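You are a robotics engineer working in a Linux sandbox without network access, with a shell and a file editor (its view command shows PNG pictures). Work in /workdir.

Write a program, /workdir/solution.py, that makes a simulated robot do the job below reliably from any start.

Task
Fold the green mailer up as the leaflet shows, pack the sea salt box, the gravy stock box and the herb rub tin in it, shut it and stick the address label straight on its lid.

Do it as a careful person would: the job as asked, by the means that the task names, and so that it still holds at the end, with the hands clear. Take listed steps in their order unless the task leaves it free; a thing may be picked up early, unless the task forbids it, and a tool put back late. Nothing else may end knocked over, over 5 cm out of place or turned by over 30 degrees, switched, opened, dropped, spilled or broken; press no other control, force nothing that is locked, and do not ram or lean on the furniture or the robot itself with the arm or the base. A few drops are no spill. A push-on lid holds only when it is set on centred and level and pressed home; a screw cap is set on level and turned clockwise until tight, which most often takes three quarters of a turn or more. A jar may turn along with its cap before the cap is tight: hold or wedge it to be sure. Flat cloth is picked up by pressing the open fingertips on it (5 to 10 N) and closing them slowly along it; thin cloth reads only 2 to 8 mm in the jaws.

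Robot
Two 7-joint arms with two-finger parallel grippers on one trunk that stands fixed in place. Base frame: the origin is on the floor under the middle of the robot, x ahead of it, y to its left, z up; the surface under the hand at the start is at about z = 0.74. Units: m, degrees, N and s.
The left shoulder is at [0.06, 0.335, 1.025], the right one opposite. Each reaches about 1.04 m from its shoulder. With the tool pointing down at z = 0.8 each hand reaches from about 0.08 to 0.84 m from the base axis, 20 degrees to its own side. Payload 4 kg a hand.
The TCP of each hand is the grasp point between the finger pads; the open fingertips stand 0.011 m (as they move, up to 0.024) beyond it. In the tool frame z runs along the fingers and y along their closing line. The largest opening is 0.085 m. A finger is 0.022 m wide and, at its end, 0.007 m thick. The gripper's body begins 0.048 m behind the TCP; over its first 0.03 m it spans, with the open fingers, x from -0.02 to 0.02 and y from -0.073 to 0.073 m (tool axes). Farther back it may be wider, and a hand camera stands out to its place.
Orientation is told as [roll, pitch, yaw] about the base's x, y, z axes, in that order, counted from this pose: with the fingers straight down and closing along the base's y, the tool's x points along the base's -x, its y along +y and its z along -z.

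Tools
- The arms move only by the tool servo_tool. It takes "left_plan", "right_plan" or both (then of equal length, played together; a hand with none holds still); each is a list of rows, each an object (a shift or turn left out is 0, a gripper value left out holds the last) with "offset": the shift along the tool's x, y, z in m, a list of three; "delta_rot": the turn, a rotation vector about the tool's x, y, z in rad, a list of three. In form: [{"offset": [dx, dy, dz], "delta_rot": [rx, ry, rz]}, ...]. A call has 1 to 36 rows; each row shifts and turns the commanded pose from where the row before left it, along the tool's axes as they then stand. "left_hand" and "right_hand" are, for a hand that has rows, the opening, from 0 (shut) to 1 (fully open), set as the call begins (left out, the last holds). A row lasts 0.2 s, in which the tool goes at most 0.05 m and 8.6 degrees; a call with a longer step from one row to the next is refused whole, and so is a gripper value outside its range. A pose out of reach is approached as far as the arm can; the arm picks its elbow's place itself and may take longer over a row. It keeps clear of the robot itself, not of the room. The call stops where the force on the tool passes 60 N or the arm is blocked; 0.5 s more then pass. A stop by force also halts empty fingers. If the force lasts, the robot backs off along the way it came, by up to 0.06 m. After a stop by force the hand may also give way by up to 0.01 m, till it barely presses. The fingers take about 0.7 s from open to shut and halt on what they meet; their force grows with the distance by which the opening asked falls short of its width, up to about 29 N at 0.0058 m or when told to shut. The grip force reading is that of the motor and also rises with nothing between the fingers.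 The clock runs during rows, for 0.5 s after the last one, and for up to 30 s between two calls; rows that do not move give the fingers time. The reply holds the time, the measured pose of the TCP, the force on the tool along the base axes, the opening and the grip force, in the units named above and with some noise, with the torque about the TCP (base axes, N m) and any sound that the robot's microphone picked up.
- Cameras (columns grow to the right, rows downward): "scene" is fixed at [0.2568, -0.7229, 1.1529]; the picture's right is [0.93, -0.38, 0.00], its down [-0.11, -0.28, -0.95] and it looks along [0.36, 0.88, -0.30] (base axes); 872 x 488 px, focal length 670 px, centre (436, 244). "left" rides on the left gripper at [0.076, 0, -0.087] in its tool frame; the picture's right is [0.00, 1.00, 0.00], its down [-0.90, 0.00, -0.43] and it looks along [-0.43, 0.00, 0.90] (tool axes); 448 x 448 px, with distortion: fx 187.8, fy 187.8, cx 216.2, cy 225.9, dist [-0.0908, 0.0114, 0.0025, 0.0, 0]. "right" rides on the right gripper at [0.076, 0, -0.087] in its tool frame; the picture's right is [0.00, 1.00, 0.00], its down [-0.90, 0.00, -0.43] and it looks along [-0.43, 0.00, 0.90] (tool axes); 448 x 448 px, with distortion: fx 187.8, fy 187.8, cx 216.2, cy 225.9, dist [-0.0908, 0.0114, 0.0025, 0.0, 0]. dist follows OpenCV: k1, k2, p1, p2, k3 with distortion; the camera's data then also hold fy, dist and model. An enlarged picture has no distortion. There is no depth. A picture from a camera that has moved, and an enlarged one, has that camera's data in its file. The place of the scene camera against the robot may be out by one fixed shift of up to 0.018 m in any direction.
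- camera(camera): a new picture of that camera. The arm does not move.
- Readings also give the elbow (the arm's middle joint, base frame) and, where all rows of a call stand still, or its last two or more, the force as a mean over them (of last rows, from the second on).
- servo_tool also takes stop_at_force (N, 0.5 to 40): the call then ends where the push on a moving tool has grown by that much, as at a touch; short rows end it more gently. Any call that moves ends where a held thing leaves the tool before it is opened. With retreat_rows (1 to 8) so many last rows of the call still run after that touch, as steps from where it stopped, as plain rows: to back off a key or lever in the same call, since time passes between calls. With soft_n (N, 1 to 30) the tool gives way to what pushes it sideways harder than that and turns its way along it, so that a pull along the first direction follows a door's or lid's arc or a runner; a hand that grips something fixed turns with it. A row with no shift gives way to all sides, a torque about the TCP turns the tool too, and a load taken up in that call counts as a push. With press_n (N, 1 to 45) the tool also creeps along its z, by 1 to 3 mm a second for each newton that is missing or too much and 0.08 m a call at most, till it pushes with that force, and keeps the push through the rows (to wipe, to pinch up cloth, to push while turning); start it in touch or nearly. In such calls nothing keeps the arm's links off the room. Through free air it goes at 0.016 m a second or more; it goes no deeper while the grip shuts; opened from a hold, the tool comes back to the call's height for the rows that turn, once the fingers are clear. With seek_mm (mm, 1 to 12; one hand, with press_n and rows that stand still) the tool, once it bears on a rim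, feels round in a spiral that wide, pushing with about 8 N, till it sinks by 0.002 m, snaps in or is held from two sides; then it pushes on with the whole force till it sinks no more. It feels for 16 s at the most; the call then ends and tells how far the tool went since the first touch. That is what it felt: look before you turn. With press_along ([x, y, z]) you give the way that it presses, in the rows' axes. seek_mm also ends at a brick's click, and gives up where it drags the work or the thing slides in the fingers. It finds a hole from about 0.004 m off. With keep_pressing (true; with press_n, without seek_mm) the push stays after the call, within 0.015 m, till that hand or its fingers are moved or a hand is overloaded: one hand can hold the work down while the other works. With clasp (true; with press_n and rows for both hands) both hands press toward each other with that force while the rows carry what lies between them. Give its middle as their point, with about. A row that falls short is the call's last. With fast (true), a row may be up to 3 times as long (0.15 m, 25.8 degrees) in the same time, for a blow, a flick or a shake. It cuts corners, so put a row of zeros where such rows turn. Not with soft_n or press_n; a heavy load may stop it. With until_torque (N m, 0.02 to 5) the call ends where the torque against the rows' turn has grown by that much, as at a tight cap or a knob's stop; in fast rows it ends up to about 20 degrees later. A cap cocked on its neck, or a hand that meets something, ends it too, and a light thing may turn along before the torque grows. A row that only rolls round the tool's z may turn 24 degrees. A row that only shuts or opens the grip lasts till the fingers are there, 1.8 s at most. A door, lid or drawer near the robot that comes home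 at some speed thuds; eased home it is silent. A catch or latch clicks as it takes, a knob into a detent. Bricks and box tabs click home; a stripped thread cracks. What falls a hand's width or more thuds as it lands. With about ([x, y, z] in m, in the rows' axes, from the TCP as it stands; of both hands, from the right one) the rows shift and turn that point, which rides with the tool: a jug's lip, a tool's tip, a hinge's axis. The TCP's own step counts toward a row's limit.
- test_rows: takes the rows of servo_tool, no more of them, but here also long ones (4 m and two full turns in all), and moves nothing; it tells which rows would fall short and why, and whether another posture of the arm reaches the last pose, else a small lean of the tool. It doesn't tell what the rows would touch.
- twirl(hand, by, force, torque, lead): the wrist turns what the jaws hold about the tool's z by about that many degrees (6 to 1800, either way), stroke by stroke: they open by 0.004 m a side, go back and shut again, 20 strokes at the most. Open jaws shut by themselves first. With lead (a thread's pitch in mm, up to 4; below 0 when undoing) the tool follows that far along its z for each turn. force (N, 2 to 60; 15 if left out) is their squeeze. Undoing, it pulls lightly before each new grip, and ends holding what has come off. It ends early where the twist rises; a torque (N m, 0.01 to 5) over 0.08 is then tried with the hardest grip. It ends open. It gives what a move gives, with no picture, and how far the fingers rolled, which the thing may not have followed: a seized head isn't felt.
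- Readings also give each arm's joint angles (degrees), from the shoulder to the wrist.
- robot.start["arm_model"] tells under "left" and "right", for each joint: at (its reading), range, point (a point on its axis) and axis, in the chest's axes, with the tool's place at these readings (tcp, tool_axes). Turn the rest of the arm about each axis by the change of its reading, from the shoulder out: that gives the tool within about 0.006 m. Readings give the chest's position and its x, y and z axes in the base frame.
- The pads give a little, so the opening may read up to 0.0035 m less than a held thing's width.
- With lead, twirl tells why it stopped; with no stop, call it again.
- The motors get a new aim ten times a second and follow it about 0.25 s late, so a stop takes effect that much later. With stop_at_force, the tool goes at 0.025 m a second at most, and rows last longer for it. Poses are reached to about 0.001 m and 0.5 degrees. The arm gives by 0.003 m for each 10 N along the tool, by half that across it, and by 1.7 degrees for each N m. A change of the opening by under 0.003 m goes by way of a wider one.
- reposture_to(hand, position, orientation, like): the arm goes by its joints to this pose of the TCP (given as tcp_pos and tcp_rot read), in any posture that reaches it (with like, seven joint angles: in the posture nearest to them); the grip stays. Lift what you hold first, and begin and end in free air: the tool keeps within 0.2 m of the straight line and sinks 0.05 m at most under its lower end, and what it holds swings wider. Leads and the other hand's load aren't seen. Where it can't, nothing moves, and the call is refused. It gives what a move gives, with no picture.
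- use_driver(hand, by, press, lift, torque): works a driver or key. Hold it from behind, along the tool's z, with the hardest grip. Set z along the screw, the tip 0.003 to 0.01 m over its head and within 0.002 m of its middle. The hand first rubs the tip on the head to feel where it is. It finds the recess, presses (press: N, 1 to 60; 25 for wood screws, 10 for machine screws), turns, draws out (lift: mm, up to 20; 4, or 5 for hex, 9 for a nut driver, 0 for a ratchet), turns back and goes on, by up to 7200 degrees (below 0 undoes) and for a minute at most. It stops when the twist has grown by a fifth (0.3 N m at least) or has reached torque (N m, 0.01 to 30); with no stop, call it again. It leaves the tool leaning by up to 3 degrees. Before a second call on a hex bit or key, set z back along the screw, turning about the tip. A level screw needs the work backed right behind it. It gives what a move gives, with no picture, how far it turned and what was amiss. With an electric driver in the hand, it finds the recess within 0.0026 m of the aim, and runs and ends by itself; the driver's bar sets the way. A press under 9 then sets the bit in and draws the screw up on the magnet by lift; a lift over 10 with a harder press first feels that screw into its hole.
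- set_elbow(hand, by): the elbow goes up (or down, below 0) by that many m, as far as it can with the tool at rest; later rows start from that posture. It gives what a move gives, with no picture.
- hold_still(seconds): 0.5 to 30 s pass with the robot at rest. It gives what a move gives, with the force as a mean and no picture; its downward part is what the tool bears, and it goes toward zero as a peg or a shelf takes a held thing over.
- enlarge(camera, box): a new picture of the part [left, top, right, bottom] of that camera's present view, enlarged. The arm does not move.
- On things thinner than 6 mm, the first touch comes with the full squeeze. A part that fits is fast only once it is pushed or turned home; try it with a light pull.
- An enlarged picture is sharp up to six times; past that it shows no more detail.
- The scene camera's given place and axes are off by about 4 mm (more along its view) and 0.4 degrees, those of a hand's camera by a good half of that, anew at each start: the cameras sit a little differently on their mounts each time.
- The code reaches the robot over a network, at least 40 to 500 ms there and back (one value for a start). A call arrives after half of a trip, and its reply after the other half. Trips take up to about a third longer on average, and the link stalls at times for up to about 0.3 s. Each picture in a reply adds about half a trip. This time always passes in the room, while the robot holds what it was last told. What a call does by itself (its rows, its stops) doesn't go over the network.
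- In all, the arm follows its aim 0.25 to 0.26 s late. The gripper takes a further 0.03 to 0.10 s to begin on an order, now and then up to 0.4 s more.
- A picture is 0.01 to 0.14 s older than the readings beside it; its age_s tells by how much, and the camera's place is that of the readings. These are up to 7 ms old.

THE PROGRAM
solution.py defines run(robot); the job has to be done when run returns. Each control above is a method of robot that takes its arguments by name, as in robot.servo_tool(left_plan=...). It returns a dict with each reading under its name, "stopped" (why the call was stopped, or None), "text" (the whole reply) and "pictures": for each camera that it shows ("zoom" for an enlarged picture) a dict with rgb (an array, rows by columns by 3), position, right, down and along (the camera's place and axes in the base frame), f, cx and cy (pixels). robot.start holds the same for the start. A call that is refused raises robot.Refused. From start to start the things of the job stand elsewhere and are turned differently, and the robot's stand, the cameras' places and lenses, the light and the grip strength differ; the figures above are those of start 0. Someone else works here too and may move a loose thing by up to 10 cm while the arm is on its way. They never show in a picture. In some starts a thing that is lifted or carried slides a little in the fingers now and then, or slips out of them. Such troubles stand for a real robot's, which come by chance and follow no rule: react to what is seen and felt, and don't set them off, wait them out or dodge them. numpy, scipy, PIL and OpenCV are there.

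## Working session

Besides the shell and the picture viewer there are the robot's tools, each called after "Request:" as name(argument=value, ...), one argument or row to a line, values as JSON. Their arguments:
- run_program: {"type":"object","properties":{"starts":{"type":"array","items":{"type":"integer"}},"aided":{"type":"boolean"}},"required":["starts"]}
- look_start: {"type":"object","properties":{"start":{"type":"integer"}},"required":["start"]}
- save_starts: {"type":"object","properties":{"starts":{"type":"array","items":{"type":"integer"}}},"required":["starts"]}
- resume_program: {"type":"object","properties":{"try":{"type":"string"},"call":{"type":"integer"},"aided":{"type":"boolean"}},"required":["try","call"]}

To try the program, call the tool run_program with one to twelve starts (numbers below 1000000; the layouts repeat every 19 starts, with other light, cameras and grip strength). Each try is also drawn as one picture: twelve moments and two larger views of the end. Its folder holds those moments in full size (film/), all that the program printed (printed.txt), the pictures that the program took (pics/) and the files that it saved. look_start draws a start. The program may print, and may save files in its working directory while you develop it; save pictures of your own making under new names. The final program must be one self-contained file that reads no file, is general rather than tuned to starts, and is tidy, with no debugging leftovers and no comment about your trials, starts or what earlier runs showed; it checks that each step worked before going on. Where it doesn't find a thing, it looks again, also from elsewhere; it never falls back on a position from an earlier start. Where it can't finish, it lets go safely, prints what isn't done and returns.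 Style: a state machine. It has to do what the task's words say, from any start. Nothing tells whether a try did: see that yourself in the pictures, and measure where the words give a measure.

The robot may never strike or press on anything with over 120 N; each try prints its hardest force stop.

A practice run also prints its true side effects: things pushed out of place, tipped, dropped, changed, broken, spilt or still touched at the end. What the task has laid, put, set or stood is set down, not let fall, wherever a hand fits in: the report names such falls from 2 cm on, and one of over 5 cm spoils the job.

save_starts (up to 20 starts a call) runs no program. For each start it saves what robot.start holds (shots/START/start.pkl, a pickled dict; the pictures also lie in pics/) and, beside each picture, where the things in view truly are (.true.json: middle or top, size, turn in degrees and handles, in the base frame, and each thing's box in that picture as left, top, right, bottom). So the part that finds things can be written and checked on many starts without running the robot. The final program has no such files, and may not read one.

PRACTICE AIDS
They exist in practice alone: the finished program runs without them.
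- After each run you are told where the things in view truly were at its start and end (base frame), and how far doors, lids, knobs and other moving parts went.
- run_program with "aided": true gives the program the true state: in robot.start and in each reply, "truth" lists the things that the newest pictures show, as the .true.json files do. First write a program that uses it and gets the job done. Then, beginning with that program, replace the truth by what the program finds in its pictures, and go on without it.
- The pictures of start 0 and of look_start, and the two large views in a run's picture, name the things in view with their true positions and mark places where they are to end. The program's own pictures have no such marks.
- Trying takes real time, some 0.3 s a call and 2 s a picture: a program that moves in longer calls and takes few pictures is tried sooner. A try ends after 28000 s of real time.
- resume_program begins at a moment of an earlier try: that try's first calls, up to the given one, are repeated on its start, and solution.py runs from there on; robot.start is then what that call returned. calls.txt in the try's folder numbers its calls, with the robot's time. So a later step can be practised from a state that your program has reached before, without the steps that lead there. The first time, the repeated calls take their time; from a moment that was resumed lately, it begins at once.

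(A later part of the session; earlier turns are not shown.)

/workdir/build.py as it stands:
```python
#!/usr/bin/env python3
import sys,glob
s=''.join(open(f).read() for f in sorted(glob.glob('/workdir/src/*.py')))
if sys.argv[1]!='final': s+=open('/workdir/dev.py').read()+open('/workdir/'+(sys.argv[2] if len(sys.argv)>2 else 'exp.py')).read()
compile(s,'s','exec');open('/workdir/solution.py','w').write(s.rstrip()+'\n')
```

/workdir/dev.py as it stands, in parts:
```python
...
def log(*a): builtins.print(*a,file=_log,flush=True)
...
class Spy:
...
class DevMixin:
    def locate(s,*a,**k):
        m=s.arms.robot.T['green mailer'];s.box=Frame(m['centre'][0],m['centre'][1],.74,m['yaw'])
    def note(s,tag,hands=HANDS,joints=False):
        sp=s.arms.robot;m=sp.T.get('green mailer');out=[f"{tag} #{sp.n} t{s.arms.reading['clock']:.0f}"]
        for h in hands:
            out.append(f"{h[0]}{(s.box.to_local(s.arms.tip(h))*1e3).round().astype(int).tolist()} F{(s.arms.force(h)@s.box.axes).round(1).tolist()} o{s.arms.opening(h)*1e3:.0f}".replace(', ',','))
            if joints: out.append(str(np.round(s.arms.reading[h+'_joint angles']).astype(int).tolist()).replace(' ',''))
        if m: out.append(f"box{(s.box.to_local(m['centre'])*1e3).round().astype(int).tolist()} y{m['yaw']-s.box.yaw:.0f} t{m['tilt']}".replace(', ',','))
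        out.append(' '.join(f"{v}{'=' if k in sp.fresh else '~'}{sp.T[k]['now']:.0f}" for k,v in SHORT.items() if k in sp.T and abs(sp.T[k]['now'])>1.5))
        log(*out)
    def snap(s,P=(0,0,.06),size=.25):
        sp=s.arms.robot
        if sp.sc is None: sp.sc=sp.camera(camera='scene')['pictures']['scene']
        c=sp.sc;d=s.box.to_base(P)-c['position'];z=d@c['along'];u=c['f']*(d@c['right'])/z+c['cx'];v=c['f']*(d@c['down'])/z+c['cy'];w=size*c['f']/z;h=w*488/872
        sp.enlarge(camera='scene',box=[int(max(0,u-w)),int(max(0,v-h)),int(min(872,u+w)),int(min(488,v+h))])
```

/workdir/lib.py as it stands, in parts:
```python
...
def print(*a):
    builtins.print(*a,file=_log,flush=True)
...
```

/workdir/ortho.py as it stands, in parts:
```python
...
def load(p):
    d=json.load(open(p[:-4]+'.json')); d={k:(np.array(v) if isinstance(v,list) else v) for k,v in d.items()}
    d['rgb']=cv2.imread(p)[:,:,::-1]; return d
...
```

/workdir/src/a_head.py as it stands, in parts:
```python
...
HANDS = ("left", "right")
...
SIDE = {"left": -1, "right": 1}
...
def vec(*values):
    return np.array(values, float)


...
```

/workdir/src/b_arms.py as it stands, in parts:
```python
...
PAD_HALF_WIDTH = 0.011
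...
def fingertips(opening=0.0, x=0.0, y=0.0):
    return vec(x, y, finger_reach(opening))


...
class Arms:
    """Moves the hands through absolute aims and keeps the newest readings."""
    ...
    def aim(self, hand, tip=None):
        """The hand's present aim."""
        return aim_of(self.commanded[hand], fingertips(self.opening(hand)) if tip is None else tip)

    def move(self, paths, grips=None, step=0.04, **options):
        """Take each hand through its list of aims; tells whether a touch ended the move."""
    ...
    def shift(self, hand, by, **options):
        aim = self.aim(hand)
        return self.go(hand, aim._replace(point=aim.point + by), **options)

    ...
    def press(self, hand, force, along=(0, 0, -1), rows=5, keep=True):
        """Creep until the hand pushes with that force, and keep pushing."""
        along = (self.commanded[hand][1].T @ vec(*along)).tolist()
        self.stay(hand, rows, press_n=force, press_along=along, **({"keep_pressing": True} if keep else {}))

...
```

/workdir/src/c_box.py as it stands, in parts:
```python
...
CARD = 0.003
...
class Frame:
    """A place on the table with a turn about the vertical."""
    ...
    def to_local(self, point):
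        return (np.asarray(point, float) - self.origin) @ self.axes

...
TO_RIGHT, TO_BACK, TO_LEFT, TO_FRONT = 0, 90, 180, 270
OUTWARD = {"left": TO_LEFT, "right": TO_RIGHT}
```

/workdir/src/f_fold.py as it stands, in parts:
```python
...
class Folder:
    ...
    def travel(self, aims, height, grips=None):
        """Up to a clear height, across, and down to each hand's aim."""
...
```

```bash
cd /workdir && for f in src/*.py; do echo "=== $f"; cat $f; done
```

```text
=== src/a_head.py
"""Fold the green mailer, pack the three goods in it, shut it and label it.

Lengths are in m and angles in degrees. The mailer's own frame has its origin on the table
under the middle of its floor, u to its right, v toward its lid and w up.
"""
from collections import namedtuple

import cv2
import numpy as np
from scipy.spatial.transform import Rotation

HANDS = ("left", "right")
OTHER = {"left": "right", "right": "left"}
SIDE = {"left": -1, "right": 1}


class Trouble(Exception):
    """A step did not work."""


def vec(*values):
    return np.array(values, float)


def cos(angle):
    return np.cos(np.radians(angle))


def sin(angle):
    return np.sin(np.radians(angle))


def turn(axis, angle):
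    """The rotation matrix for a turn about a unit axis."""
    return Rotation.from_rotvec(np.radians(angle) * np.asarray(axis, float)).as_matrix()


def turn_z(angle):
    return np.array([[cos(angle), -sin(angle), 0], [sin(angle), cos(angle), 0], [0, 0, 1]])


def wrap(angle, period=360):
    return (angle + period / 2) % period - period / 2


def sweep(first, last, step):
    """Even steps from first to last, both included."""
    return np.linspace(first, last, max(1, int(np.ceil(abs(last - first) / step))) + 1)


=== src/b_arms.py
# ---------------------------------------------------------------------------- the arms

FULL_OPENING = 0.085
PAD_HALF_WIDTH = 0.011
PAD_THICKNESS = 0.0065
FINGERS_DOWN = np.diag([-1.0, 1.0, -1.0])
MAX_YAW = 25        # the wrists turn through the 360 degrees below this

# The tool's point `tip` is to be at `point`, with the hand turned by `yaw` about the vertical
# and its wrist leaning toward the level vector `lean`, by that many degrees.
Aim = namedtuple("Aim", "point yaw lean tip")


def finger_reach(opening):
    """How far the fingertips stand beyond the TCP."""
    return np.sqrt(0.05715 ** 2 - (opening / 2 - 0.0054) ** 2) - 0.0329


def fingertips(opening=0.0, x=0.0, y=0.0):
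    return vec(x, y, finger_reach(opening))


def lean_matrix(lean):
    return Rotation.from_rotvec(np.radians([-lean[1], lean[0], 0])).as_matrix()


def pose_of(aim):
    axes = lean_matrix(aim.lean) @ turn_z(aim.yaw) @ FINGERS_DOWN
    return aim.point - axes @ aim.tip, axes


def wrist_yaw(yaw):
    return MAX_YAW - (MAX_YAW - yaw) % 360


def aim_of(pose, tip):
    place, axes = pose
    up = -axes[:, 2]
    level = np.hypot(up[0], up[1])
    lean = up[:2] * np.degrees(np.arctan2(level, up[2])) / max(level, 1e-9)
    spin = lean_matrix(lean).T @ axes @ FINGERS_DOWN
    return Aim(place + axes @ tip, wrist_yaw(np.degrees(np.arctan2(spin[1, 0], spin[0, 0]))), lean, tip)


def blend(first, last, share):
    return Aim(*(a + (b - a) * share for a, b in zip(first, last)))


def gap_between(first, last):
    """The distance and the angle between two poses."""
    angle = np.degrees(Rotation.from_matrix(first[1].T @ last[1]).magnitude())
    return np.linalg.norm(last[0] - first[0]), angle


class Arms:
    """Moves the hands through absolute aims and keeps the newest readings."""

    def __init__(self, robot):
        self.robot = robot
        self.reading = robot.start
        self.commanded = {hand: self.pose(hand) for hand in HANDS}

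    def pose(self, hand):
        angles = self.reading[hand + "_tcp_rot"]
        axes = Rotation.from_euler("xyz", angles, degrees=True).as_matrix() @ FINGERS_DOWN
        return vec(*self.reading[hand + "_tcp_pos"]), axes

    def force(self, hand):
        return vec(*self.reading[hand + "_wrist_force"])

    def opening(self, hand):
        return self.reading[hand + "_opening"]

    def tip(self, hand, tip=None):
        """Where a point of the tool is; by default the middle of the fingertips."""
        place, axes = self.pose(hand)
        return place + axes @ (fingertips(self.opening(hand)) if tip is None else tip)

    def aim(self, hand, tip=None):
        """The hand's present aim."""
        return aim_of(self.commanded[hand], fingertips(self.opening(hand)) if tip is None else tip)

    def move(self, paths, grips=None, step=0.04, **options):
        """Take each hand through its list of aims; tells whether a touch ended the move."""
        rows = self._rows(paths, step)
        left_over = len(next(iter(rows.values())))
        while left_over:
            part = {hand: poses[-left_over:][:36] for hand, poses in rows.items()}
            done, touched = self._send(part, grips or {}, options)
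            if touched:
                return True
            left_over -= done
        return False

    def go(self, hand, *aims, grip=None, **options):
        return self.move({hand: aims}, None if grip is None else {hand: grip}, **options)

    def stay(self, hand, rows=3, grip=None, **options):
        """Rows that stand still: time for the fingers, and a mean force."""
        return self.go(hand, *[self.aim(hand)] * rows, grip=grip, **options)

    def shift(self, hand, by, **options):
        aim = self.aim(hand)
        return self.go(hand, aim._replace(point=aim.point + by), **options)

    def settle(self, hand):
        """In free air, take up the steady part of the arm's error."""
        place, axes = self.commanded[hand]
        self.commanded[hand] = place + 0.7 * (self.pose(hand)[0] - place), axes

    def press(self, hand, force, along=(0, 0, -1), rows=5, keep=True):
        """Creep until the hand pushes with that force, and keep pushing."""
        along = (self.commanded[hand][1].T @ vec(*along)).tolist()
        self.stay(hand, rows, press_n=force, press_along=along, **({"keep_pressing": True} if keep else {}))

    def _rows(self, paths, step):
        """The pose after each row. Hands with equally many aims pass them together."""
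        legs = {}
        for hand, aims in paths.items():
            last = self.aim(hand, aims[0].tip)
            if abs(last.yaw - aims[0].yaw) > 350:
                last = last._replace(yaw=aims[0].yaw + wrap(last.yaw - aims[0].yaw))
            legs[hand] = []
            for aim in aims:
                probes = [pose_of(blend(last, aim, share)) for share in np.linspace(0, 1, 7)]
                length, angle = 6 * np.max([gap_between(*pair) for pair in zip(probes, probes[1:])], 0)
                legs[hand].append((last, aim, max(1, int(np.ceil(max(length / step, angle / 8))))))
                last = aim
        if len({len(leg) for leg in legs.values()}) == 1:
            counts = np.max([[count for _, _, count in leg] for leg in legs.values()], 0)
            legs = {hand: [(a, b, n) for (a, b, _), n in zip(leg, counts)] for hand, leg in legs.items()}
        rows = {hand: [pose_of(blend(a, b, k / n)) for a, b, n in leg for k in range(1, n + 1)]
                for hand, leg in legs.items()}
        longest = max(map(len, rows.values()))
        return {hand: poses + poses[-1:] * (longest - len(poses)) for hand, poses in rows.items()}

    def _send(self, rows, grips, options):
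        """One call; tells how many rows are done and whether a touch ended it."""
        call = dict(options)
        for hand, poses in rows.items():
            place, axes = self.commanded[hand]
            call[hand + "_plan"] = plan = []
            for next_place, next_axes in poses:
                offset = axes.T @ (next_place - place)
                spin = Rotation.from_matrix(axes.T @ next_axes).as_rotvec()
                offset *= min(1, 0.0499 / max(np.linalg.norm(offset), 1e-9))
                spin *= min(1, 0.1495 / max(np.linalg.norm(spin), 1e-9))
                plan.append({"offset": offset.round(6).tolist(), "delta_rot": spin.round(6).tolist()})
                place, axes = place + axes @ offset, axes @ Rotation.from_rotvec(spin).as_matrix()
            self.commanded[hand] = place, axes
            if hand in grips:
                call[hand + "_hand"] = float(np.clip(grips[hand] / FULL_OPENING, 0, 1))
        self.reading = self.robot.servo_tool(**call)
        stopped = self.reading["stopped"] or ""
        short = "out of reach" in self.reading["text"]
        for hand in rows:
            if stopped or short or "press_n" in options:
                wanted, self.commanded[hand] = self.commanded[hand], self.pose(hand)
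                distance, angle = gap_between(wanted, self.commanded[hand])
                if short and not stopped and (distance > 0.012 or angle > 5):
                    raise Trouble(f"the {hand} hand could not reach its aim")
        count = len(next(iter(rows.values())))
        if "as much as was asked" in stopped:
            return count, True
        if "left the tool" in stopped:
            gaps = [[gap_between(pose, self.pose(hand)) for pose in poses] for hand, poses in rows.items()]
            return int(np.argmin((np.array(gaps) @ [1, 0.002]).sum(0))), False
        if stopped:
            raise Trouble("the arm was stopped: " + stopped)
        return count, False


=== src/c_box.py
# ---------------------------------------------------------------------------- the mailer

CARD = 0.003
HINGE_W = CARD / 2
HALF_LENGTH = 0.0983        # to the creases of the side walls
HALF_WIDTH = 0.059          # to the creases of the front and back walls
WALL = 0.073
EAR_HINGE, EAR = 0.095, 0.056
WALL_TOP, INNER_WALL = 0.0068, 0.072
LID, TUCK = 0.115, 0.066
WING_HINGE, WING = 0.087, 0.066


class Frame:
    """A place on the table with a turn about the vertical."""

    def __init__(self, x, y, z, yaw):
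        self.origin, self.yaw, self.axes = vec(x, y, z), yaw, turn_z(yaw)

    def to_base(self, point):
        return self.origin + np.asarray(point, float) @ self.axes.T

    def to_local(self, point):
        return (np.asarray(point, float) - self.origin) @ self.axes

    def aim(self, point, camera, lean=(0, 0), tip=None):
        """An aim in this frame; `camera` is the direction in which the hand's camera stands out."""
        return Aim(self.to_base(point), wrist_yaw(self.yaw + camera + 180), self.axes[:2, :2] @ vec(*lean),
                   fingertips() if tip is None else tip)


TO_RIGHT, TO_BACK, TO_LEFT, TO_FRONT = 0, 90, 180, 270
OUTWARD = {"left": TO_LEFT, "right": TO_RIGHT}


=== src/f_fold.py
# ---------------------------------------------------------------------------- folding

class Folder:
    def __init__(self, arms):
        self.arms = arms

    def travel(self, aims, height, grips=None):
        """Up to a clear height, across, and down to each hand's aim."""
        paths = {}
        for hand, aim in aims.items():
            now = self.arms.aim(hand, aim.tip)
            top = self.box.origin[2] + height
            paths[hand] = [now._replace(point=vec(*now.point[:2], max(top, now.point[2]))),
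                           aim._replace(point=vec(*aim.point[:2], max(top, aim.point[2]))), aim]
        if grips:
            self.arms.move({hand: path[:1] for hand, path in paths.items()})
            paths = {hand: path[1:] for hand, path in paths.items()}
        self.arms.move(paths, grips)
        for hand in aims:
            self.arms.settle(hand)

    def pin(self, hand, u, lean, height, force=35, opening=0.07):
        """Hold the flat card down with two fingertips."""
        tip = fingertips(opening, x=PAD_HALF_WIDTH)
        aim = self.box.aim((u, 0, CARD + 0.006), OUTWARD[hand], (SIDE[hand] * lean, 0), tip)
        self.travel({hand: aim}, height, {hand: opening})
        self.arms.press(hand, force, rows=7)

    def lift_edge(self, hand, hinge, outward, length, squeeze, angle, camera, height):
        """Press a fingertip against the edge of a flat panel and swing the panel up by friction."""
        arms, box = self.arms, self.box
        hinge, outward = vec(*hinge, 0), vec(*outward, 0)
        facing = 1 if outward @ vec(cos(camera), sin(camera), 0) < 0 else -1
        tip = fingertips(x=facing * PAD_HALF_WIDTH)

        def at(out, w):
            return box.aim(hinge + outward * out + vec(0, 0, w), camera, tip=tip)

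        self.travel({hand: at(length + 0.008, 0.008)}, height, {hand: 0})
        if not arms.go(hand, at(length + 0.008, -0.006), step=0.003, stop_at_force=3):
            raise Trouble("no table under the fingertip")
        floor = box.to_local(arms.tip(hand, tip))[2] - 0.0012
        arms.go(hand, at(length + 0.007, floor), at(length - squeeze, floor), step=0.004)
        self.note("pushed")
        path = []
        for a in sweep(0, angle, 4):
            radius = length - squeeze * np.interp(a, [0, 30, 60], [1, 0.9, 0.5])
            path.append(at(radius * cos(a) + HINGE_W * sin(a), floor + radius * sin(a)))
        arms.go(hand, *path, step=0.012)
        self.note("lifted")
        arms.go(hand, *[at((length + 0.002) * cos(a) + 0.002, length * sin(a) - 0.008) for a in sweep(angle, 18, 6)])
        self.note("released")

    def overfold(self, hand, side, length, u, camera, angle=160):
        """Push a raised wall far past upright, so that it springs back to upright."""
        arms, box = self.arms, self.box
        facing = 1 if side * sin(camera) < 0 else -1
        tip = fingertips(x=facing * PAD_HALF_WIDTH)

        def on_face(a, radius, drop=0.0, lean=0):
            out = radius * cos(a) + HINGE_W * sin(a)
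            w = HINGE_W + radius * sin(a) - HINGE_W * cos(a) - drop
            return box.aim((u, side * (HALF_WIDTH + out), w), camera, (0, side * lean), tip)

        overlap = 0.02 if length > WALL else 0.014
        arms.go(hand, on_face(18, length + 0.008, overlap * 0.8))
        path = [on_face(a, length, overlap) for a in sweep(24, 90, 6)]
        path += [on_face(a, length - overlap) for a in sweep(96, 124, 6)]
        arms.go(hand, *path, step=0.025)
        self.note("124")
        arms.go(hand, on_face(124, 0.06), *[on_face(a, 0.06) for a in sweep(127, angle + 4, 4)], step=0.02)
        self.note("over")
        arms.go(hand, *[on_face(a, 0.06) for a in sweep(angle, 100, 8)], on_face(90, 0.06, lean=10), on_face(60, 0.07, lean=20))
        self.note("back")

    def raise_walls(self):
        self.pin("left", -0.05, 20, 0.1)
        self.lift_edge("right", (0.02, HALF_WIDTH), (0, 1), WALL + LID + TUCK, 0.006, 62, TO_BACK, 0.1)
        self.locate()
        self.lift_edge("right", (0.05, -HALF_WIDTH), (0, -1), WALL, 0.010, 62, TO_FRONT, 0.22)

    def set_walls(self):
        self.pin("left", -0.215, 25, 0.12)
        self.locate()
        length = WALL + LID + TUCK
        self.travel({"right": self.box.aim((0.02, HALF_WIDTH + length + 0.01, 0.1), TO_BACK)}, 0.22)
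        self.overfold("right", 1, length, 0.02, TO_BACK)
        self.locate()
        box = self.box
        self.arms.go("right", box.aim((0.1, 0.16, 0.2), TO_BACK), box.aim((0.24, 0.16, 0.2), TO_BACK), box.aim((0.24, -0.1, 0.16), TO_BACK),
                     box.aim((0.1, -0.15, 0.12), TO_FRONT), box.aim((0.03, -0.15, 0.1), TO_FRONT))
        self.overfold("right", -1, WALL, 0.03, TO_FRONT)
        self.locate()
```

```bash
cd /workdir && cat ortho.py lay.py last.sh mont.py; ls shots/0 shots/0/pics; python3 -c "
import pickle
s=pickle.load(open('shots/0/start.pkl','rb'))
print(s.keys())
import pprint
pprint.pprint(s['arm_model'],width=200)
"; nproc; free -g
```

```text
import json,numpy as np,cv2
def load(p):
    d=json.load(open(p[:-4]+'.json')); d={k:(np.array(v) if isinstance(v,list) else v) for k,v in d.items()}
    d['rgb']=cv2.imread(p)[:,:,::-1]; return d
def proj(c,P):
    d=P-c['position']; z=d@c['along']; x=d@c['right']/z; y=d@c['down']/z
    if 'dist' in c:
        k1,k2,p1,p2,k3=c['dist']; r=x*x+y*y; g=1+k1*r+k2*r*r+k3*r**3
        x,y=x*g+2*p1*x*y+p2*(r+2*x*x), y*g+p1*(r+2*y*y)+2*p2*x*y
    return np.stack([c['f']*x+c['cx'],c.get('fy',c['f'])*y+c['cy']],-1)
def ortho(c,ctr,yaw,z,xr,yr,res):
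    a=np.radians(yaw); xs=np.arange(xr[0],xr[1],res); ys=np.arange(yr[1],yr[0],-res)
    X,Y=np.meshgrid(xs,ys)
    P=np.stack([ctr[0]+X*np.cos(a)-Y*np.sin(a),ctr[1]+X*np.sin(a)+Y*np.cos(a),X*0+z],-1)
    uv=proj(c,P).astype(np.float32)
    return cv2.remap(np.ascontiguousarray(c['rgb']),uv[...,0],uv[...,1],cv2.INTER_CUBIC)
from ortho import *
import pickle
ims=[]
for i in range(19):
    s=pickle.load(open(f'shots/{i}/start.pkl','rb'))
    o=ortho(s['pictures']['scene'],[0.6,0],-90,.74,(-.65,.65),(-.4,.45),.003).copy()
    for x in (.3,.4,.5,.8,.9): 
        y=int((1.05-x)/.003); cv2.line(o,(0,y),(12,y),(255,0,0),1); cv2.line(o,(200,y),(230,y),(255,0,0),1)
    cv2.putText(o,str(i),(5,20),0,.7,(255,255,0),2); ims.append(o)
ims.append(ims[0]*0)
cv2.imwrite('m1.png',np.vstack([np.hstack(ims[k:k+4]) for k in range(0,20,4)])[:,:,::-1])
#!/bin/bash
# usage: last.sh cols scale  -> prints log, montage m0.png of pictures of last run
d=$(ls -d runs/* | tail -1); echo $d; grep -v '^pose' $d/log.txt | cut -c1-600; rm -f m0.png
python3 mont.py m0.png ${1:-2} ${2:-1} $(ls $d/pics/*.png | grep -v '/000_' | tail -${3:-100})
import sys
from PIL import Image, ImageDraw
def mont(files,out,cols=2,scale=1.0,label=True):
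    ims=[Image.open(f).convert('RGB') for f in files]
    ims=[i.resize((int(i.width*scale),int(i.height*scale)),Image.LANCZOS) for i in ims]
    w=max(i.width for i in ims);h=max(i.height for i in ims)
    rows=(len(ims)+cols-1)//cols
    W=Image.new('RGB',(w*cols,h*rows))
    for k,i in enumerate(ims):
        if label: ImageDraw.Draw(i).text((4,4),files[k].split('/')[-1],fill=(255,255,0))
        W.paste(i,((k%cols)*w,(k//cols)*h))
    W.save(out)
if __name__=='__main__':
    mont(sys.argv[4:],sys.argv[1],int(sys.argv[2]),float(sys.argv[3]))
shots/0:
pics
start.pkl

shots/0/pics:
000_left.json
000_left.png
000_left.true.json
000_right.json
000_right.png
000_right.true.json
000_scene.json
000_scene.png
000_scene.true.json
dict_keys(['stopped', 'text', 'clock', 'left_tcp_pos', 'left_tcp_rot', 'left_wrist_force', 'left_ft_torque', 'left_opening', 'left_finger_force', 'left_joint angles', 'left_elbow', 'right_tcp_pos', 'right_tcp_rot', 'right_wrist_force', 'right_ft_torque', 'right_opening', 'right_finger_force', 'right_joint angles', 'right_elbow', 'chest position', 'chest axes', 'pictures', 'arm_model'])
{'left': {'at': [-0.9, 17.66, 30.05, 85.68, -8.91, 79.03, -148.52],
          'axis': [[0.0, 0.0, -1.0], [-0.0157, 0.9999, 0.0], [0.3033, 0.0048, 0.9529], [-0.4907, 0.858, 0.1519], [0.8374, 0.5125, -0.1901], [-0.5221, 0.8529, -0.0001], [0.0002, 0.0, -1.0]],
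          'point': [[0.06, 0.33, -0.1284], [0.0599, 0.3354, 0.0], [0.1236, 0.3428, 0.2005], [0.1906, 0.3383, 0.4], [0.3682, 0.4396, 0.3594], [0.457, 0.4938, 0.3392], [0.4571, 0.4936, 0.1718]],
          'range': [[-175.0, 175.0], [-126.0, 126.0], [-175.0, 175.0], [2.0, 145.0], [-175.0, 175.0], [-117.0, 117.0], [-175.0, 175.0]],
          'slides': [False, False, False, False, False, False, False],
          'tcp': [0.4572, 0.4936, 0.0297],
          'tool_axes': [[-1.0, 0.0002, -0.0002], [0.0002, 1.0, 0.0], [0.0002, 0.0, -1.0]]},
 'right': {'at': [46.09, 19.52, 0.72, 76.56, -0.25, 83.92, 134.59],
           'axis': [[0.0, 0.0, 1.0], [-0.7205, 0.6935, 0.0], [-0.2318, -0.2408, -0.9425], [-0.7122, 0.702, -0.0042], [-0.6983, -0.7079, 0.106], [-0.7119, 0.7023, 0.0001], [0.0001, 0.0, 1.0]],
           'point': [[0.06, -0.33, -0.1284],
                     [0.0639, -0.3337, 0.0],
                     [0.1172, -0.2875, 0.1983],
                     [0.1614, -0.2324, 0.3965],
                     [0.3025, -0.0803, 0.3744],
                     [0.3763, -0.0052, 0.3632],
                     [0.3762, -0.0051, 0.1957]],
           'range': [[-175.0, 175.0], [-126.0, 126.0], [-175.0, 175.0], [2.0, 145.0], [-175.0, 175.0], [-117.0, 117.0], [-175.0, 175.0]],
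           'slides': [False, False, False, False, False, False, False],
           'tcp': [0.3762, -0.0051, 0.0537],
           'tool_axes': [[-1.0, 0.0003, 0.0001], [0.0003, 1.0, 0.0], [-0.0001, 0.0, -1.0]]}}
2
               total        used        free      shared  buff/cache   available
Mem:               3           0           3           0           0           3
Swap:              0           0           0
```

View /workdir/start0/pics/000_scene.png

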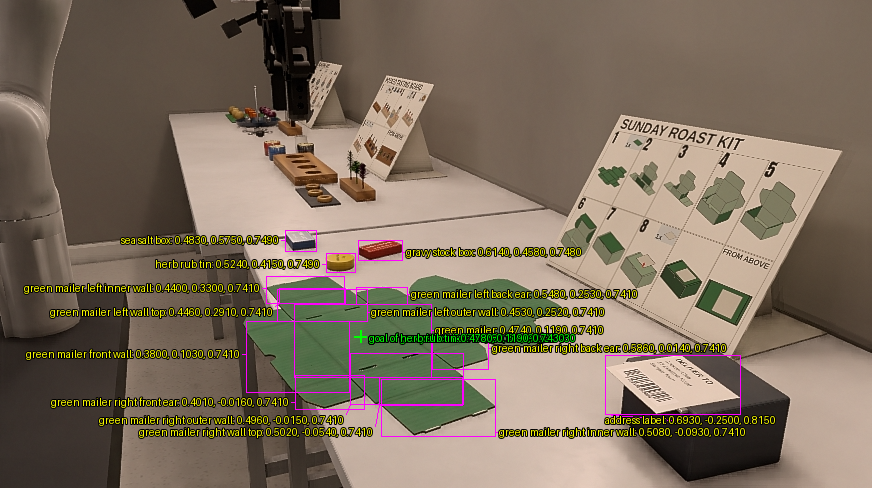

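```bash
cd /workdir && python3 lay.py && python3 - <<'E'
import json,glob
for i in range(19):
    T={}
    for c in('scene','left','right'):
        for t in json.load(open(f'shots/{i}/pics/000_{c}.true.json')) if isinstance(json.load(open(f'shots/{i}/pics/000_{c}.true.json')),list) else json.load(open(f'shots/{i}/pics/000_{c}.true.json')).get('things',[]):
            T[t['name']]=t
    def f(n):
        t=T.get(n)
        if not t: return '-'
        c=t.get('centre') or t.get('top')
        return f"({c[0]:.2f},{c[1]:.2f},{t.get('yaw',0):.0f})"
    print(i,'box',f('green mailer'),'salt',f('sea salt box'),'gravy',f('gravy stock box'),'tin',f('herb rub tin'),'label',f('address label'), [n for n in T if not n.startswith('green mailer') and n not in('sea salt box','gravy stock box','herb rub tin','address label')])
E
```

```text
0 box (0.47,0.12,-81) salt (0.48,0.57,-89) gravy (0.61,0.46,16) tin (0.52,0.41,77) label (0.69,-0.25,-96) []
1 box (0.57,0.03,-122) salt (0.58,0.27,98) gravy (0.56,0.39,72) tin (0.88,0.31,19) label (0.60,-0.37,-56) ['label feeder']
2 box (0.39,0.05,-69) salt (0.39,0.42,15) gravy (0.49,0.38,147) tin (0.62,0.33,-29) label (0.64,-0.26,-84) []
3 box (0.53,0.03,-89) salt (0.39,0.29,-86) gravy (0.49,0.37,174) tin (0.39,0.44,-158) label (0.59,-0.29,-96) []
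4 box (0.52,0.01,-88) salt (0.46,0.33,-66) gravy (0.58,0.32,-162) tin (0.68,0.42,-176) label (0.63,-0.32,-104) ['label feeder']
5 box (0.58,0.11,117) salt (0.41,0.52,82) gravy (0.42,0.41,94) tin (0.54,0.44,37) label (0.49,-0.28,-63) ['label feeder']
6 box (0.52,0.02,-107) salt (0.47,0.30,-60) gravy (0.80,0.33,29) tin (0.72,0.21,-166) label (0.48,-0.44,-88) []
7 box (0.54,0.07,154) salt (0.46,0.41,14) gravy (0.75,0.37,18) tin (0.60,0.28,-122) label (0.53,-0.34,-71) ['label feeder']
8 box (0.54,0.12,-84) salt (0.47,0.45,-162) gravy (0.64,0.39,119) tin (0.75,0.40,120) label (0.74,-0.18,-54) []
9 box (0.53,0.02,-128) salt (0.43,0.30,66) gravy (0.42,0.40,-75) tin (0.57,0.43,-144) label (0.47,-0.34,-102) []
10 box (0.43,0.09,-123) salt (0.60,0.39,16) gravy (0.68,0.23,-37) tin (0.44,0.38,61) label (0.50,-0.38,-67) []
11 box (0.47,-0.04,-71) salt (0.47,0.34,151) gravy (0.68,0.33,53) tin (0.63,0.22,-37) label (0.65,-0.32,-121) []
12 box (0.53,0.04,-48) salt (0.53,0.36,157) gravy (0.67,0.41,62) tin (0.41,0.48,-27) label (0.57,-0.27,-95) []
13 box (0.42,0.16,-104) salt (0.60,0.41,-17) gravy (0.61,0.31,93) tin (0.51,0.48,-93) label (0.60,-0.21,-67) []
14 box (0.44,0.09,-84) salt (0.41,0.44,136) gravy (0.71,0.32,-171) tin (0.63,0.39,92) label (0.58,-0.27,-85) []
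15 box (0.49,0.06,-78) salt (0.47,0.45,35) gravy (0.61,0.32,-159) tin (0.77,0.38,-111) label (0.65,-0.32,-107) ['label feeder']
16 box (0.52,0.01,-94) salt (0.38,0.23,-21) gravy (0.69,0.36,57) tin (0.57,0.44,95) label (0.55,-0.33,-123) []
17 box (0.43,-0.03,-106) salt (0.46,0.33,31) gravy (0.62,0.18,160) tin (0.69,0.29,-159) label (0.59,-0.46,-80) []
18 box (0.43,0.03,-79) salt (0.59,0.31,106) gravy (0.35,0.34,-8) tin (0.44,0.45,105) label (0.55,-0.37,-98) []
```

View /workdir/m1.png

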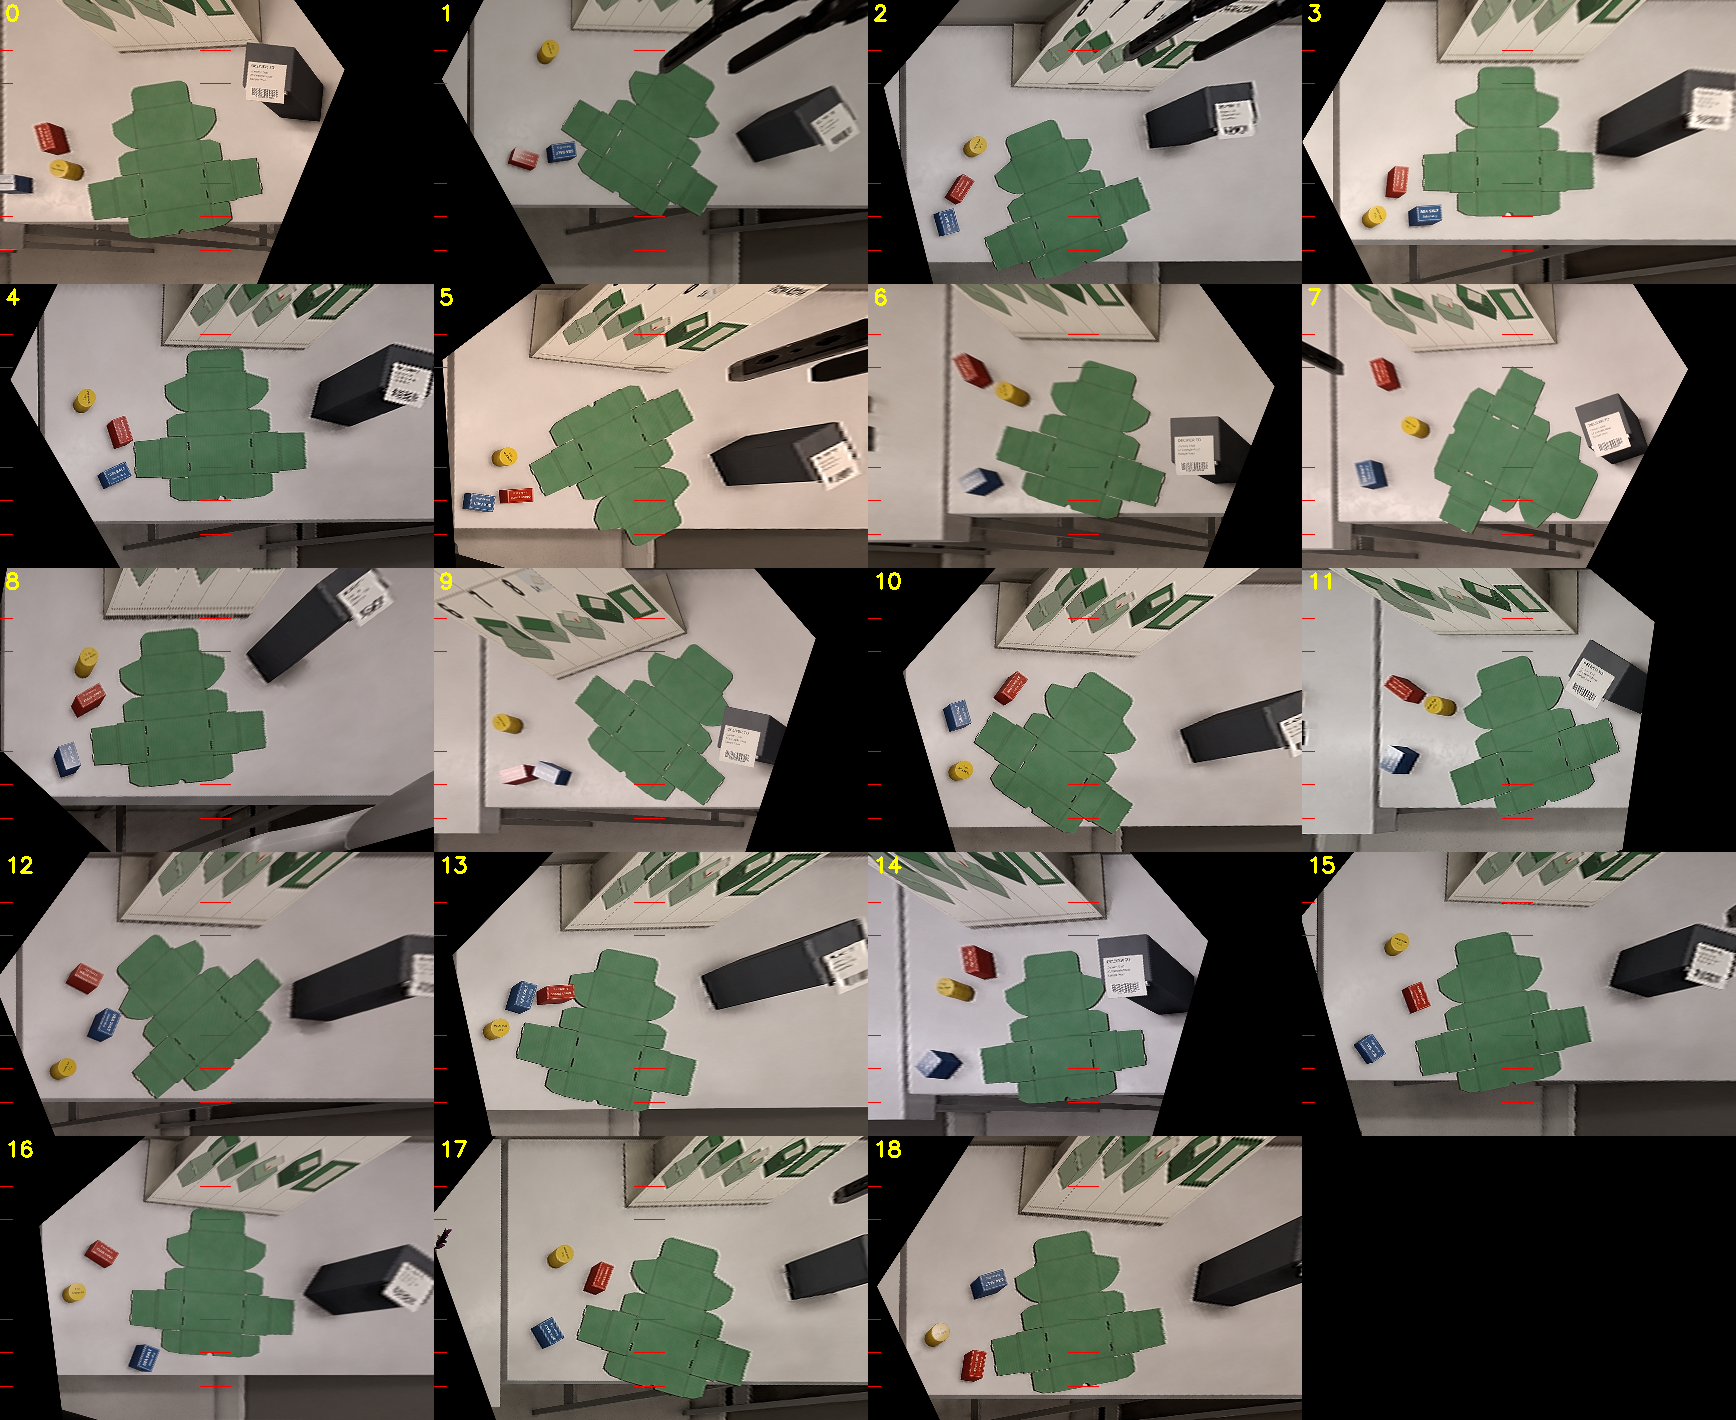

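```bash
cd /workdir && cat > exp.py <<'E'
class D(DevMixin,Folder): pass
def run(robot):
    d=D(Arms(Spy(robot)));a=d.arms;d.locate();sp=a.robot
    def look(tag):
        sp.camera(camera='scene');d.note(tag)
    try:
        tip=fingertips(.085)
        d.travel({'right':d.box.aim((0,0.03,CARD+.006),TO_FRONT+20,tip=tip)},.1,{'right':.085})
        for f,st in ((4,.005),(15,.005),(30,.005),(15,.03)):
            a.press('right',f);look(f'press{f}')
            a.shift('right',vec(-.03,0,0),press_n=f,step=st,keep_pressing=True);look('drag')
            a.shift('right',vec(.03,0,0),press_n=f,step=st,keep_pressing=True);look('back')
        a.shift('right',vec(0,0,.02));look('up');d.locate()
        # clasp
        t={'left':fingertips(x=-PAD_HALF_WIDTH),'right':fingertips(x=-PAD_HALF_WIDTH)}
        d.travel({'right':d.box.aim((.265,0,.008),TO_RIGHT,tip=t['right'])},.1,{'right':0})
        d.travel({'left':d.box.aim((-.265,0,.008),TO_LEFT,tip=t['left'])},.1,{'left':0})
        z={}
        for h in HANDS:
            a.shift(h,vec(0,0,-.014),step=.003,stop_at_force=3);z[h]=d.box.to_local(a.tip(h,t[h]))[2];look('touch')
        def both(fr,r,**k): a.move({h:[fr.aim((SIDE[h]*r,0,z[h]+.0003),OUTWARD[h],tip=t[h])] for h in HANDS},**k)
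        both(d.box,.260);both(d.box,.2475,step=.003);look('clasp')
        g=Frame(.46,.04,.74,-90)
        both(g,.2475,step=.015);look('moved');log(sp.T['green mailer'])
        g=Frame(.46,.04,.74,-105)
        both(g,.2475,step=.015);look('moved');log(sp.T['green mailer'])
        g=Frame(.44,.02,.74,-90)
        both(g,.2475,step=.015);look('moved');log(sp.T['green mailer'])
        both(g,.26,step=.015);look('open')
    except Trouble as e: log('TROUBLE',e);d.snap();d.note('end',joints=True)
E
./build.py dev
```

```text
(no output)
```

Request:
run_program(
  starts=[4],
  aided=true,
)

```text
start 4: the program ran to its end; ended at 21 s after 20 calls; force stops 1, the hardest at 60 N; side effects: kit box is still touched; picture: runs/018_start4/film.png
truly, at the start (base frame, m): green mailer middle [0.52, 0.013, 0.741], turned -88.0 degrees; sea salt box middle [0.458, 0.334, 0.749], turned -66.0 degrees; green mailer inside top [0.524, 0.013, 0.743], turned -88.0 degrees; gravy stock box middle [0.584, 0.317, 0.748], turned -162.0 degrees; herb rub tin middle [0.677, 0.42, 0.749], turned -176.0 degrees; address label middle [0.627, -0.317, 0.815], turned -104.0 degrees; green mailer right wall top middle [0.527, -0.162, 0.741], turned to 0.0 degrees (shut 90.0, open 0.0); green mailer right outer wall middle [0.526, -0.122, 0.741], turned to -0.0 degrees (shut 90.0, open 0.0); green mailer right inner wall middle [0.529, -0.201, 0.741], turned to 0.0 degrees (shut 90.0, open 0.0); green mailer right front ear middle [0.431, -0.112, 0.741], turned to -0.0 degrees (shut 90.0, open 0.0); green mailer right back ear middle [0.619, -0.104, 0.741], turned to 0.0 degrees (shut 90.0, open 0.0); label feeder middle [0.663, -0.326, 0.777], turned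 -104.0 degrees; green mailer front wall middle [0.425, 0.009, 0.741], turned to -0.0 degrees (shut 90.0, open 0.0); green mailer back wall middle [0.616, 0.017, 0.741], turned to -0.0 degrees (shut 90.0, open 0.0); green mailer right lid wing middle [0.714, -0.093, 0.741], turned to 0.0 degrees (shut 90.0, open 0.0); green mailer left inner wall middle [0.511, 0.227, 0.741], turned to 0.0 degrees (shut 90.0, open 0.0)
truly, at the end (base frame, m): green mailer middle [0.51, 0.015, 0.741], turned -87.0 degrees; sea salt box middle [0.458, 0.334, 0.749], turned -66.0 degrees; green mailer inside top [0.514, 0.015, 0.743], turned -87.0 degrees; gravy stock box middle [0.584, 0.317, 0.748], turned -162.0 degrees; herb rub tin middle [0.677, 0.42, 0.749], turned -176.0 degrees; address label middle [0.627, -0.317, 0.815], turned -104.0 degrees; green mailer back wall middle [0.606, 0.02, 0.742], turned to 0.0 degrees (shut 90.0, open 0.0); green mailer front wall middle [0.415, 0.01, 0.742], turned to 0.2 degrees (shut 90.0, open 0.0); green mailer right outer wall middle [0.517, -0.12, 0.742], turned to 0.1 degrees (shut 90.0, open 0.0); green mailer right back ear middle [0.611, -0.101, 0.742], turned to 0.4 degrees (shut 90.0, open 0.0); green mailer left back ear middle [0.597, 0.141, 0.742], turned to 0.1 degrees (shut 90.0, open 0.0); green mailer left outer wall middle [0.503, 0.15, 0.742], turned to 0.6 degrees (shut 90.0, open 0.0); green mailer lid middle [0.699, 0.025, 0.742], turned to -0.1 degrees (shut 90.0, open 0.0); green mailer right front ear middle [0.423, -0.111, 0.742], turned to 0.2 degrees (shut 90.0, open 0.0); green mailer left front ear middle [0.409, 0.131, 0.742], turned to 0.5 degrees (shut 90.0, open 0.0); green mailer right wall top middle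 [0.52, -0.16, 0.742], turned to -0.1 degrees (shut 90.0, open 0.0)
truly, parts that move: green mailer right wall top turns from 90 (shut) to 0 (open) degrees: 0 at the start, -0.1 to 0 on the way, -0.1 at the end; green mailer right outer wall turns from 90 (shut) to 0 (open) degrees: -0 at the start, -0 to 0.1 on the way, 0.1 at the end; green mailer right inner wall turns from 90 (shut) to 0 (open) degrees: 0 at the start, 0 to 0 on the way, 0 at the end; green mailer right front ear turns from 90 (shut) to 0 (open) degrees: -0 at the start, -0 to 0.2 on the way, 0.2 at the end; green mailer right back ear turns from 90 (shut) to 0 (open) degrees: 0 at the start, 0 to 0.4 on the way, 0.4 at the end; green mailer front wall turns from 90 (shut) to 0 (open) degrees: -0 at the start, -0 to 0.2 on the way, 0.2 at the end; green mailer back wall turns from 90 (shut) to 0 (open) degrees: -0 at the start, -0 to 0.1 on the way, 0 at the end; green mailer right lid wing turns from 90 (shut) to 0 (open) degrees: 0 at the start, 0 to 0 on the way, 0 at the end
```

```bash
cd /workdir && d=$(ls -d runs/* | tail -1); cut -c1-260 $d/log.txt
```

```text
press4 #4 t5 l[-364,-60,308] F[-0.1,0.7,0.3] o85 r[2,31,3] F[0.0,0.1,0.6] o85 box[0,0,1] y0 t0 
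drag #6 t7 l[-364,-60,308] F[0.2,0.5,-0.3] o85 r[1,2,3] F[0.4,2.0,4.4] o85 box[1,-10,1] y0 t0 
back #8 t9 l[-364,-60,309] F[-0.0,-0.3,0.0] o85 r[2,31,3] F[0.4,-0.9,3.0] o86 box[0,0,1] y1 t0 
press15 #10 t11 l[-364,-60,309] F[-0.2,0.0,0.2] o85 r[2,31,3] F[1.6,-5.7,15.2] o86 box[0,0,1] y1 t0 
drag #12 t13 l[-364,-60,308] F[-0.7,0.2,-0.5] o85 r[1,8,2] F[0.7,6.5,13.4] o88 box[0,-17,1] y0 t0 
back #14 t15 l[-364,-60,309] F[0.5,-0.1,-0.7] o85 r[1,29,0] F[1.7,-7.2,12.6] o88 box[-2,-3,1] y1 t0 
press30 #16 t17 l[-363,-61,309] F[0.5,0.6,0.4] o85 r[1,29,-1] F[6.1,-11.2,29.5] o88 box[-2,-2,1] y1 t0 
drag #18 t19 l[-363,-60,308] F[0.2,-0.3,-0.3] o85 r[-1,18,-1] F[0.1,14.4,29.0] o88 box[-2,-11,1] y1 t0 
   >> 19 stops so far: 1, the hardest at 60 N | stopped in row 7 (right hand): the force on the tool passed its limit at 60 N (the readings are from after the stop); the commanded pose is now the measured one
TROUBLE the arm was stopped: stopped in row 7 (right hand): the force on the tool passed its limit at 60 N (the readings are from after the stop); the commanded pose is now the measured one
end #20 t21 l[-364,-60,308] F[-0.2,-0.1,-0.2] o85 [45,19,71,93,-18,81,-152] r[0,19,0] F[0.4,-1.3,5.3] o88 [20,61,-33,73,35,56,143] box[-2,-10,1] y1 t0 
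```

```bash
cd /workdir && cat > exp.py <<'E'
class D(DevMixin,Folder): pass
def run(robot):
    d=D(Arms(Spy(robot)));a=d.arms;d.locate();sp=a.robot
    def look(tag):
        sp.camera(camera='scene');d.note(tag)
    try:
        tip=fingertips(.06);R=.135
        def drag(g,step,depth):
            d.locate()
            d.travel({h:d.box.aim((SIDE[h]*R,0,CARD+.006),OUTWARD[h],tip=tip) for h in HANDS},.03,{h:.06 for h in HANDS})
            a.move({h:[d.box.aim((SIDE[h]*R,0,CARD-depth),OUTWARD[h],tip=tip)] for h in HANDS},step=.005);look('down')
            a.move({h:[g.aim((SIDE[h]*R,0,CARD-depth),OUTWARD[h],tip=tip)] for h in HANDS},step=step);d.box=g;look(f'moved {step} {depth}')
            a.move({h:[g.aim((SIDE[h]*R,0,.02),OUTWARD[h],tip=tip)] for h in HANDS},step=.02)
        drag(Frame(.44,.03,.74,-90),.03,.003)
        drag(Frame(.46,.03,.74,-105),.03,.003)
        drag(Frame(.44,.03,.74,-90),.01,.003)
        drag(Frame(.49,.03,.74,-90),.03,.0015)
        drag(Frame(.44,.03,.74,-90),.03,.005)
    except Trouble as e: log('TROUBLE',e);d.snap();d.note('end',joints=True)
E
./build.py dev
```

```text
(no output)
```

Request:
run_program(
  starts=[4],
  aided=true,
)

```text
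start 4: the program ran to its end; ended at 36 s after 36 calls; force stops 0; side effects: none; picture: runs/019_start4/film.png
truly, at the start (base frame, m): green mailer middle [0.52, 0.013, 0.741], turned -88.0 degrees; sea salt box middle [0.458, 0.334, 0.749], turned -66.0 degrees; green mailer inside top [0.524, 0.013, 0.743], turned -88.0 degrees; gravy stock box middle [0.584, 0.317, 0.748], turned -162.0 degrees; herb rub tin middle [0.677, 0.42, 0.749], turned -176.0 degrees; address label middle [0.627, -0.317, 0.815], turned -104.0 degrees; green mailer right wall top middle [0.527, -0.162, 0.741], turned to 0.0 degrees (shut 90.0, open 0.0); green mailer right outer wall middle [0.526, -0.122, 0.741], turned to -0.0 degrees (shut 90.0, open 0.0); green mailer right inner wall middle [0.529, -0.201, 0.741], turned to 0.0 degrees (shut 90.0, open 0.0); green mailer right front ear middle [0.431, -0.112, 0.741], turned to -0.0 degrees (shut 90.0, open 0.0); green mailer right back ear middle [0.619, -0.104, 0.741], turned to 0.0 degrees (shut 90.0, open 0.0); label feeder middle [0.663, -0.326, 0.777], turned -104.0 degrees; green mailer front wall middle [0.425, 0.009, 0.741], turned to -0.0 degrees (shut 90.0, open 0.0); green mailer back wall middle [0.616, 0.017, 0.741], turned to -0.0 degrees (shut 90.0, open 0.0); green mailer right lid wing middle [0.714, -0.093, 0.741], turned to 0.0 degrees (shut 90.0, open 0.0); green mailer left inner wall middle [0.511, 0.227, 0.741], turned to 0.0 degrees (shut 90.0, open 0.0)
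truly, at the end (base frame, m): green mailer middle [0.468, 0.029, 0.742], turned -89.0 degrees; sea salt box middle [0.458, 0.334, 0.749], turned -66.0 degrees; green mailer inside top [0.472, 0.029, 0.743], turned -89.0 degrees; gravy stock box middle [0.584, 0.317, 0.748], turned -162.0 degrees; herb rub tin middle [0.677, 0.42, 0.749], turned -176.0 degrees; address label middle [0.627, -0.317, 0.815], turned -104.0 degrees; green mailer left outer wall middle [0.466, 0.164, 0.741], turned to -0.0 degrees (shut 90.0, open 0.0); green mailer right outer wall middle [0.469, -0.106, 0.741], turned to -0.0 degrees (shut 90.0, open 0.0); green mailer left wall top middle [0.466, 0.204, 0.742], turned to 0.5 degrees (shut 90.0, open 0.0); green mailer right wall top middle [0.47, -0.146, 0.742], turned to 0.8 degrees (shut 90.0, open 0.0); green mailer right front ear middle [0.375, -0.093, 0.742], turned to 0.1 degrees (shut 90.0, open 0.0); green mailer left front ear middle [0.372, 0.149, 0.742], turned to 0.2 degrees (shut 90.0, open 0.0); green mailer left inner wall middle [0.465, 0.243, 0.742], turned to 0.2 degrees (shut 90.0, open 0.0); green mailer right inner wall middle [0.47, -0.185, 0.742], turned to 0.3 degrees (shut 90.0, open 0.0); green mailer left back ear middle [0.56, 0.152, 0.742], turned to 0.2 degrees (shut 90.0, open 0.0); green mailer right back ear middle [0.563, -0.091, 0.742], turned to 0.0 degrees (shut 90.0, open 0.0)
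truly, parts that move: green mailer right wall top turns from 90 (shut) to 0 (open) degrees: 0 at the start, 0 to 0.8 on the way, 0.8 at the end; green mailer right outer wall turns from 90 (shut) to 0 (open) degrees: -0 at the start, -0 to -0 on the way, -0 at the end; green mailer right inner wall turns from 90 (shut) to 0 (open) degrees: 0 at the start, 0 to 0.3 on the way, 0.3 at the end; green mailer right front ear turns from 90 (shut) to 0 (open) degrees: -0 at the start, -0 to 0.1 on the way, 0.1 at the end; green mailer right back ear turns from 90 (shut) to 0 (open) degrees: 0 at the start, 0 to 0 on the way, 0 at the end; green mailer front wall turns from 90 (shut) to 0 (open) degrees: -0 at the start, -0 to -0 on the way, 0 at the end; green mailer back wall turns from 90 (shut) to 0 (open) degrees: -0 at the start, -0 to -0 on the way, -0 at the end; green mailer right lid wing turns from 90 (shut) to 0 (open) degrees: 0 at the start, 0 to 0 on the way, 0 at the end
```

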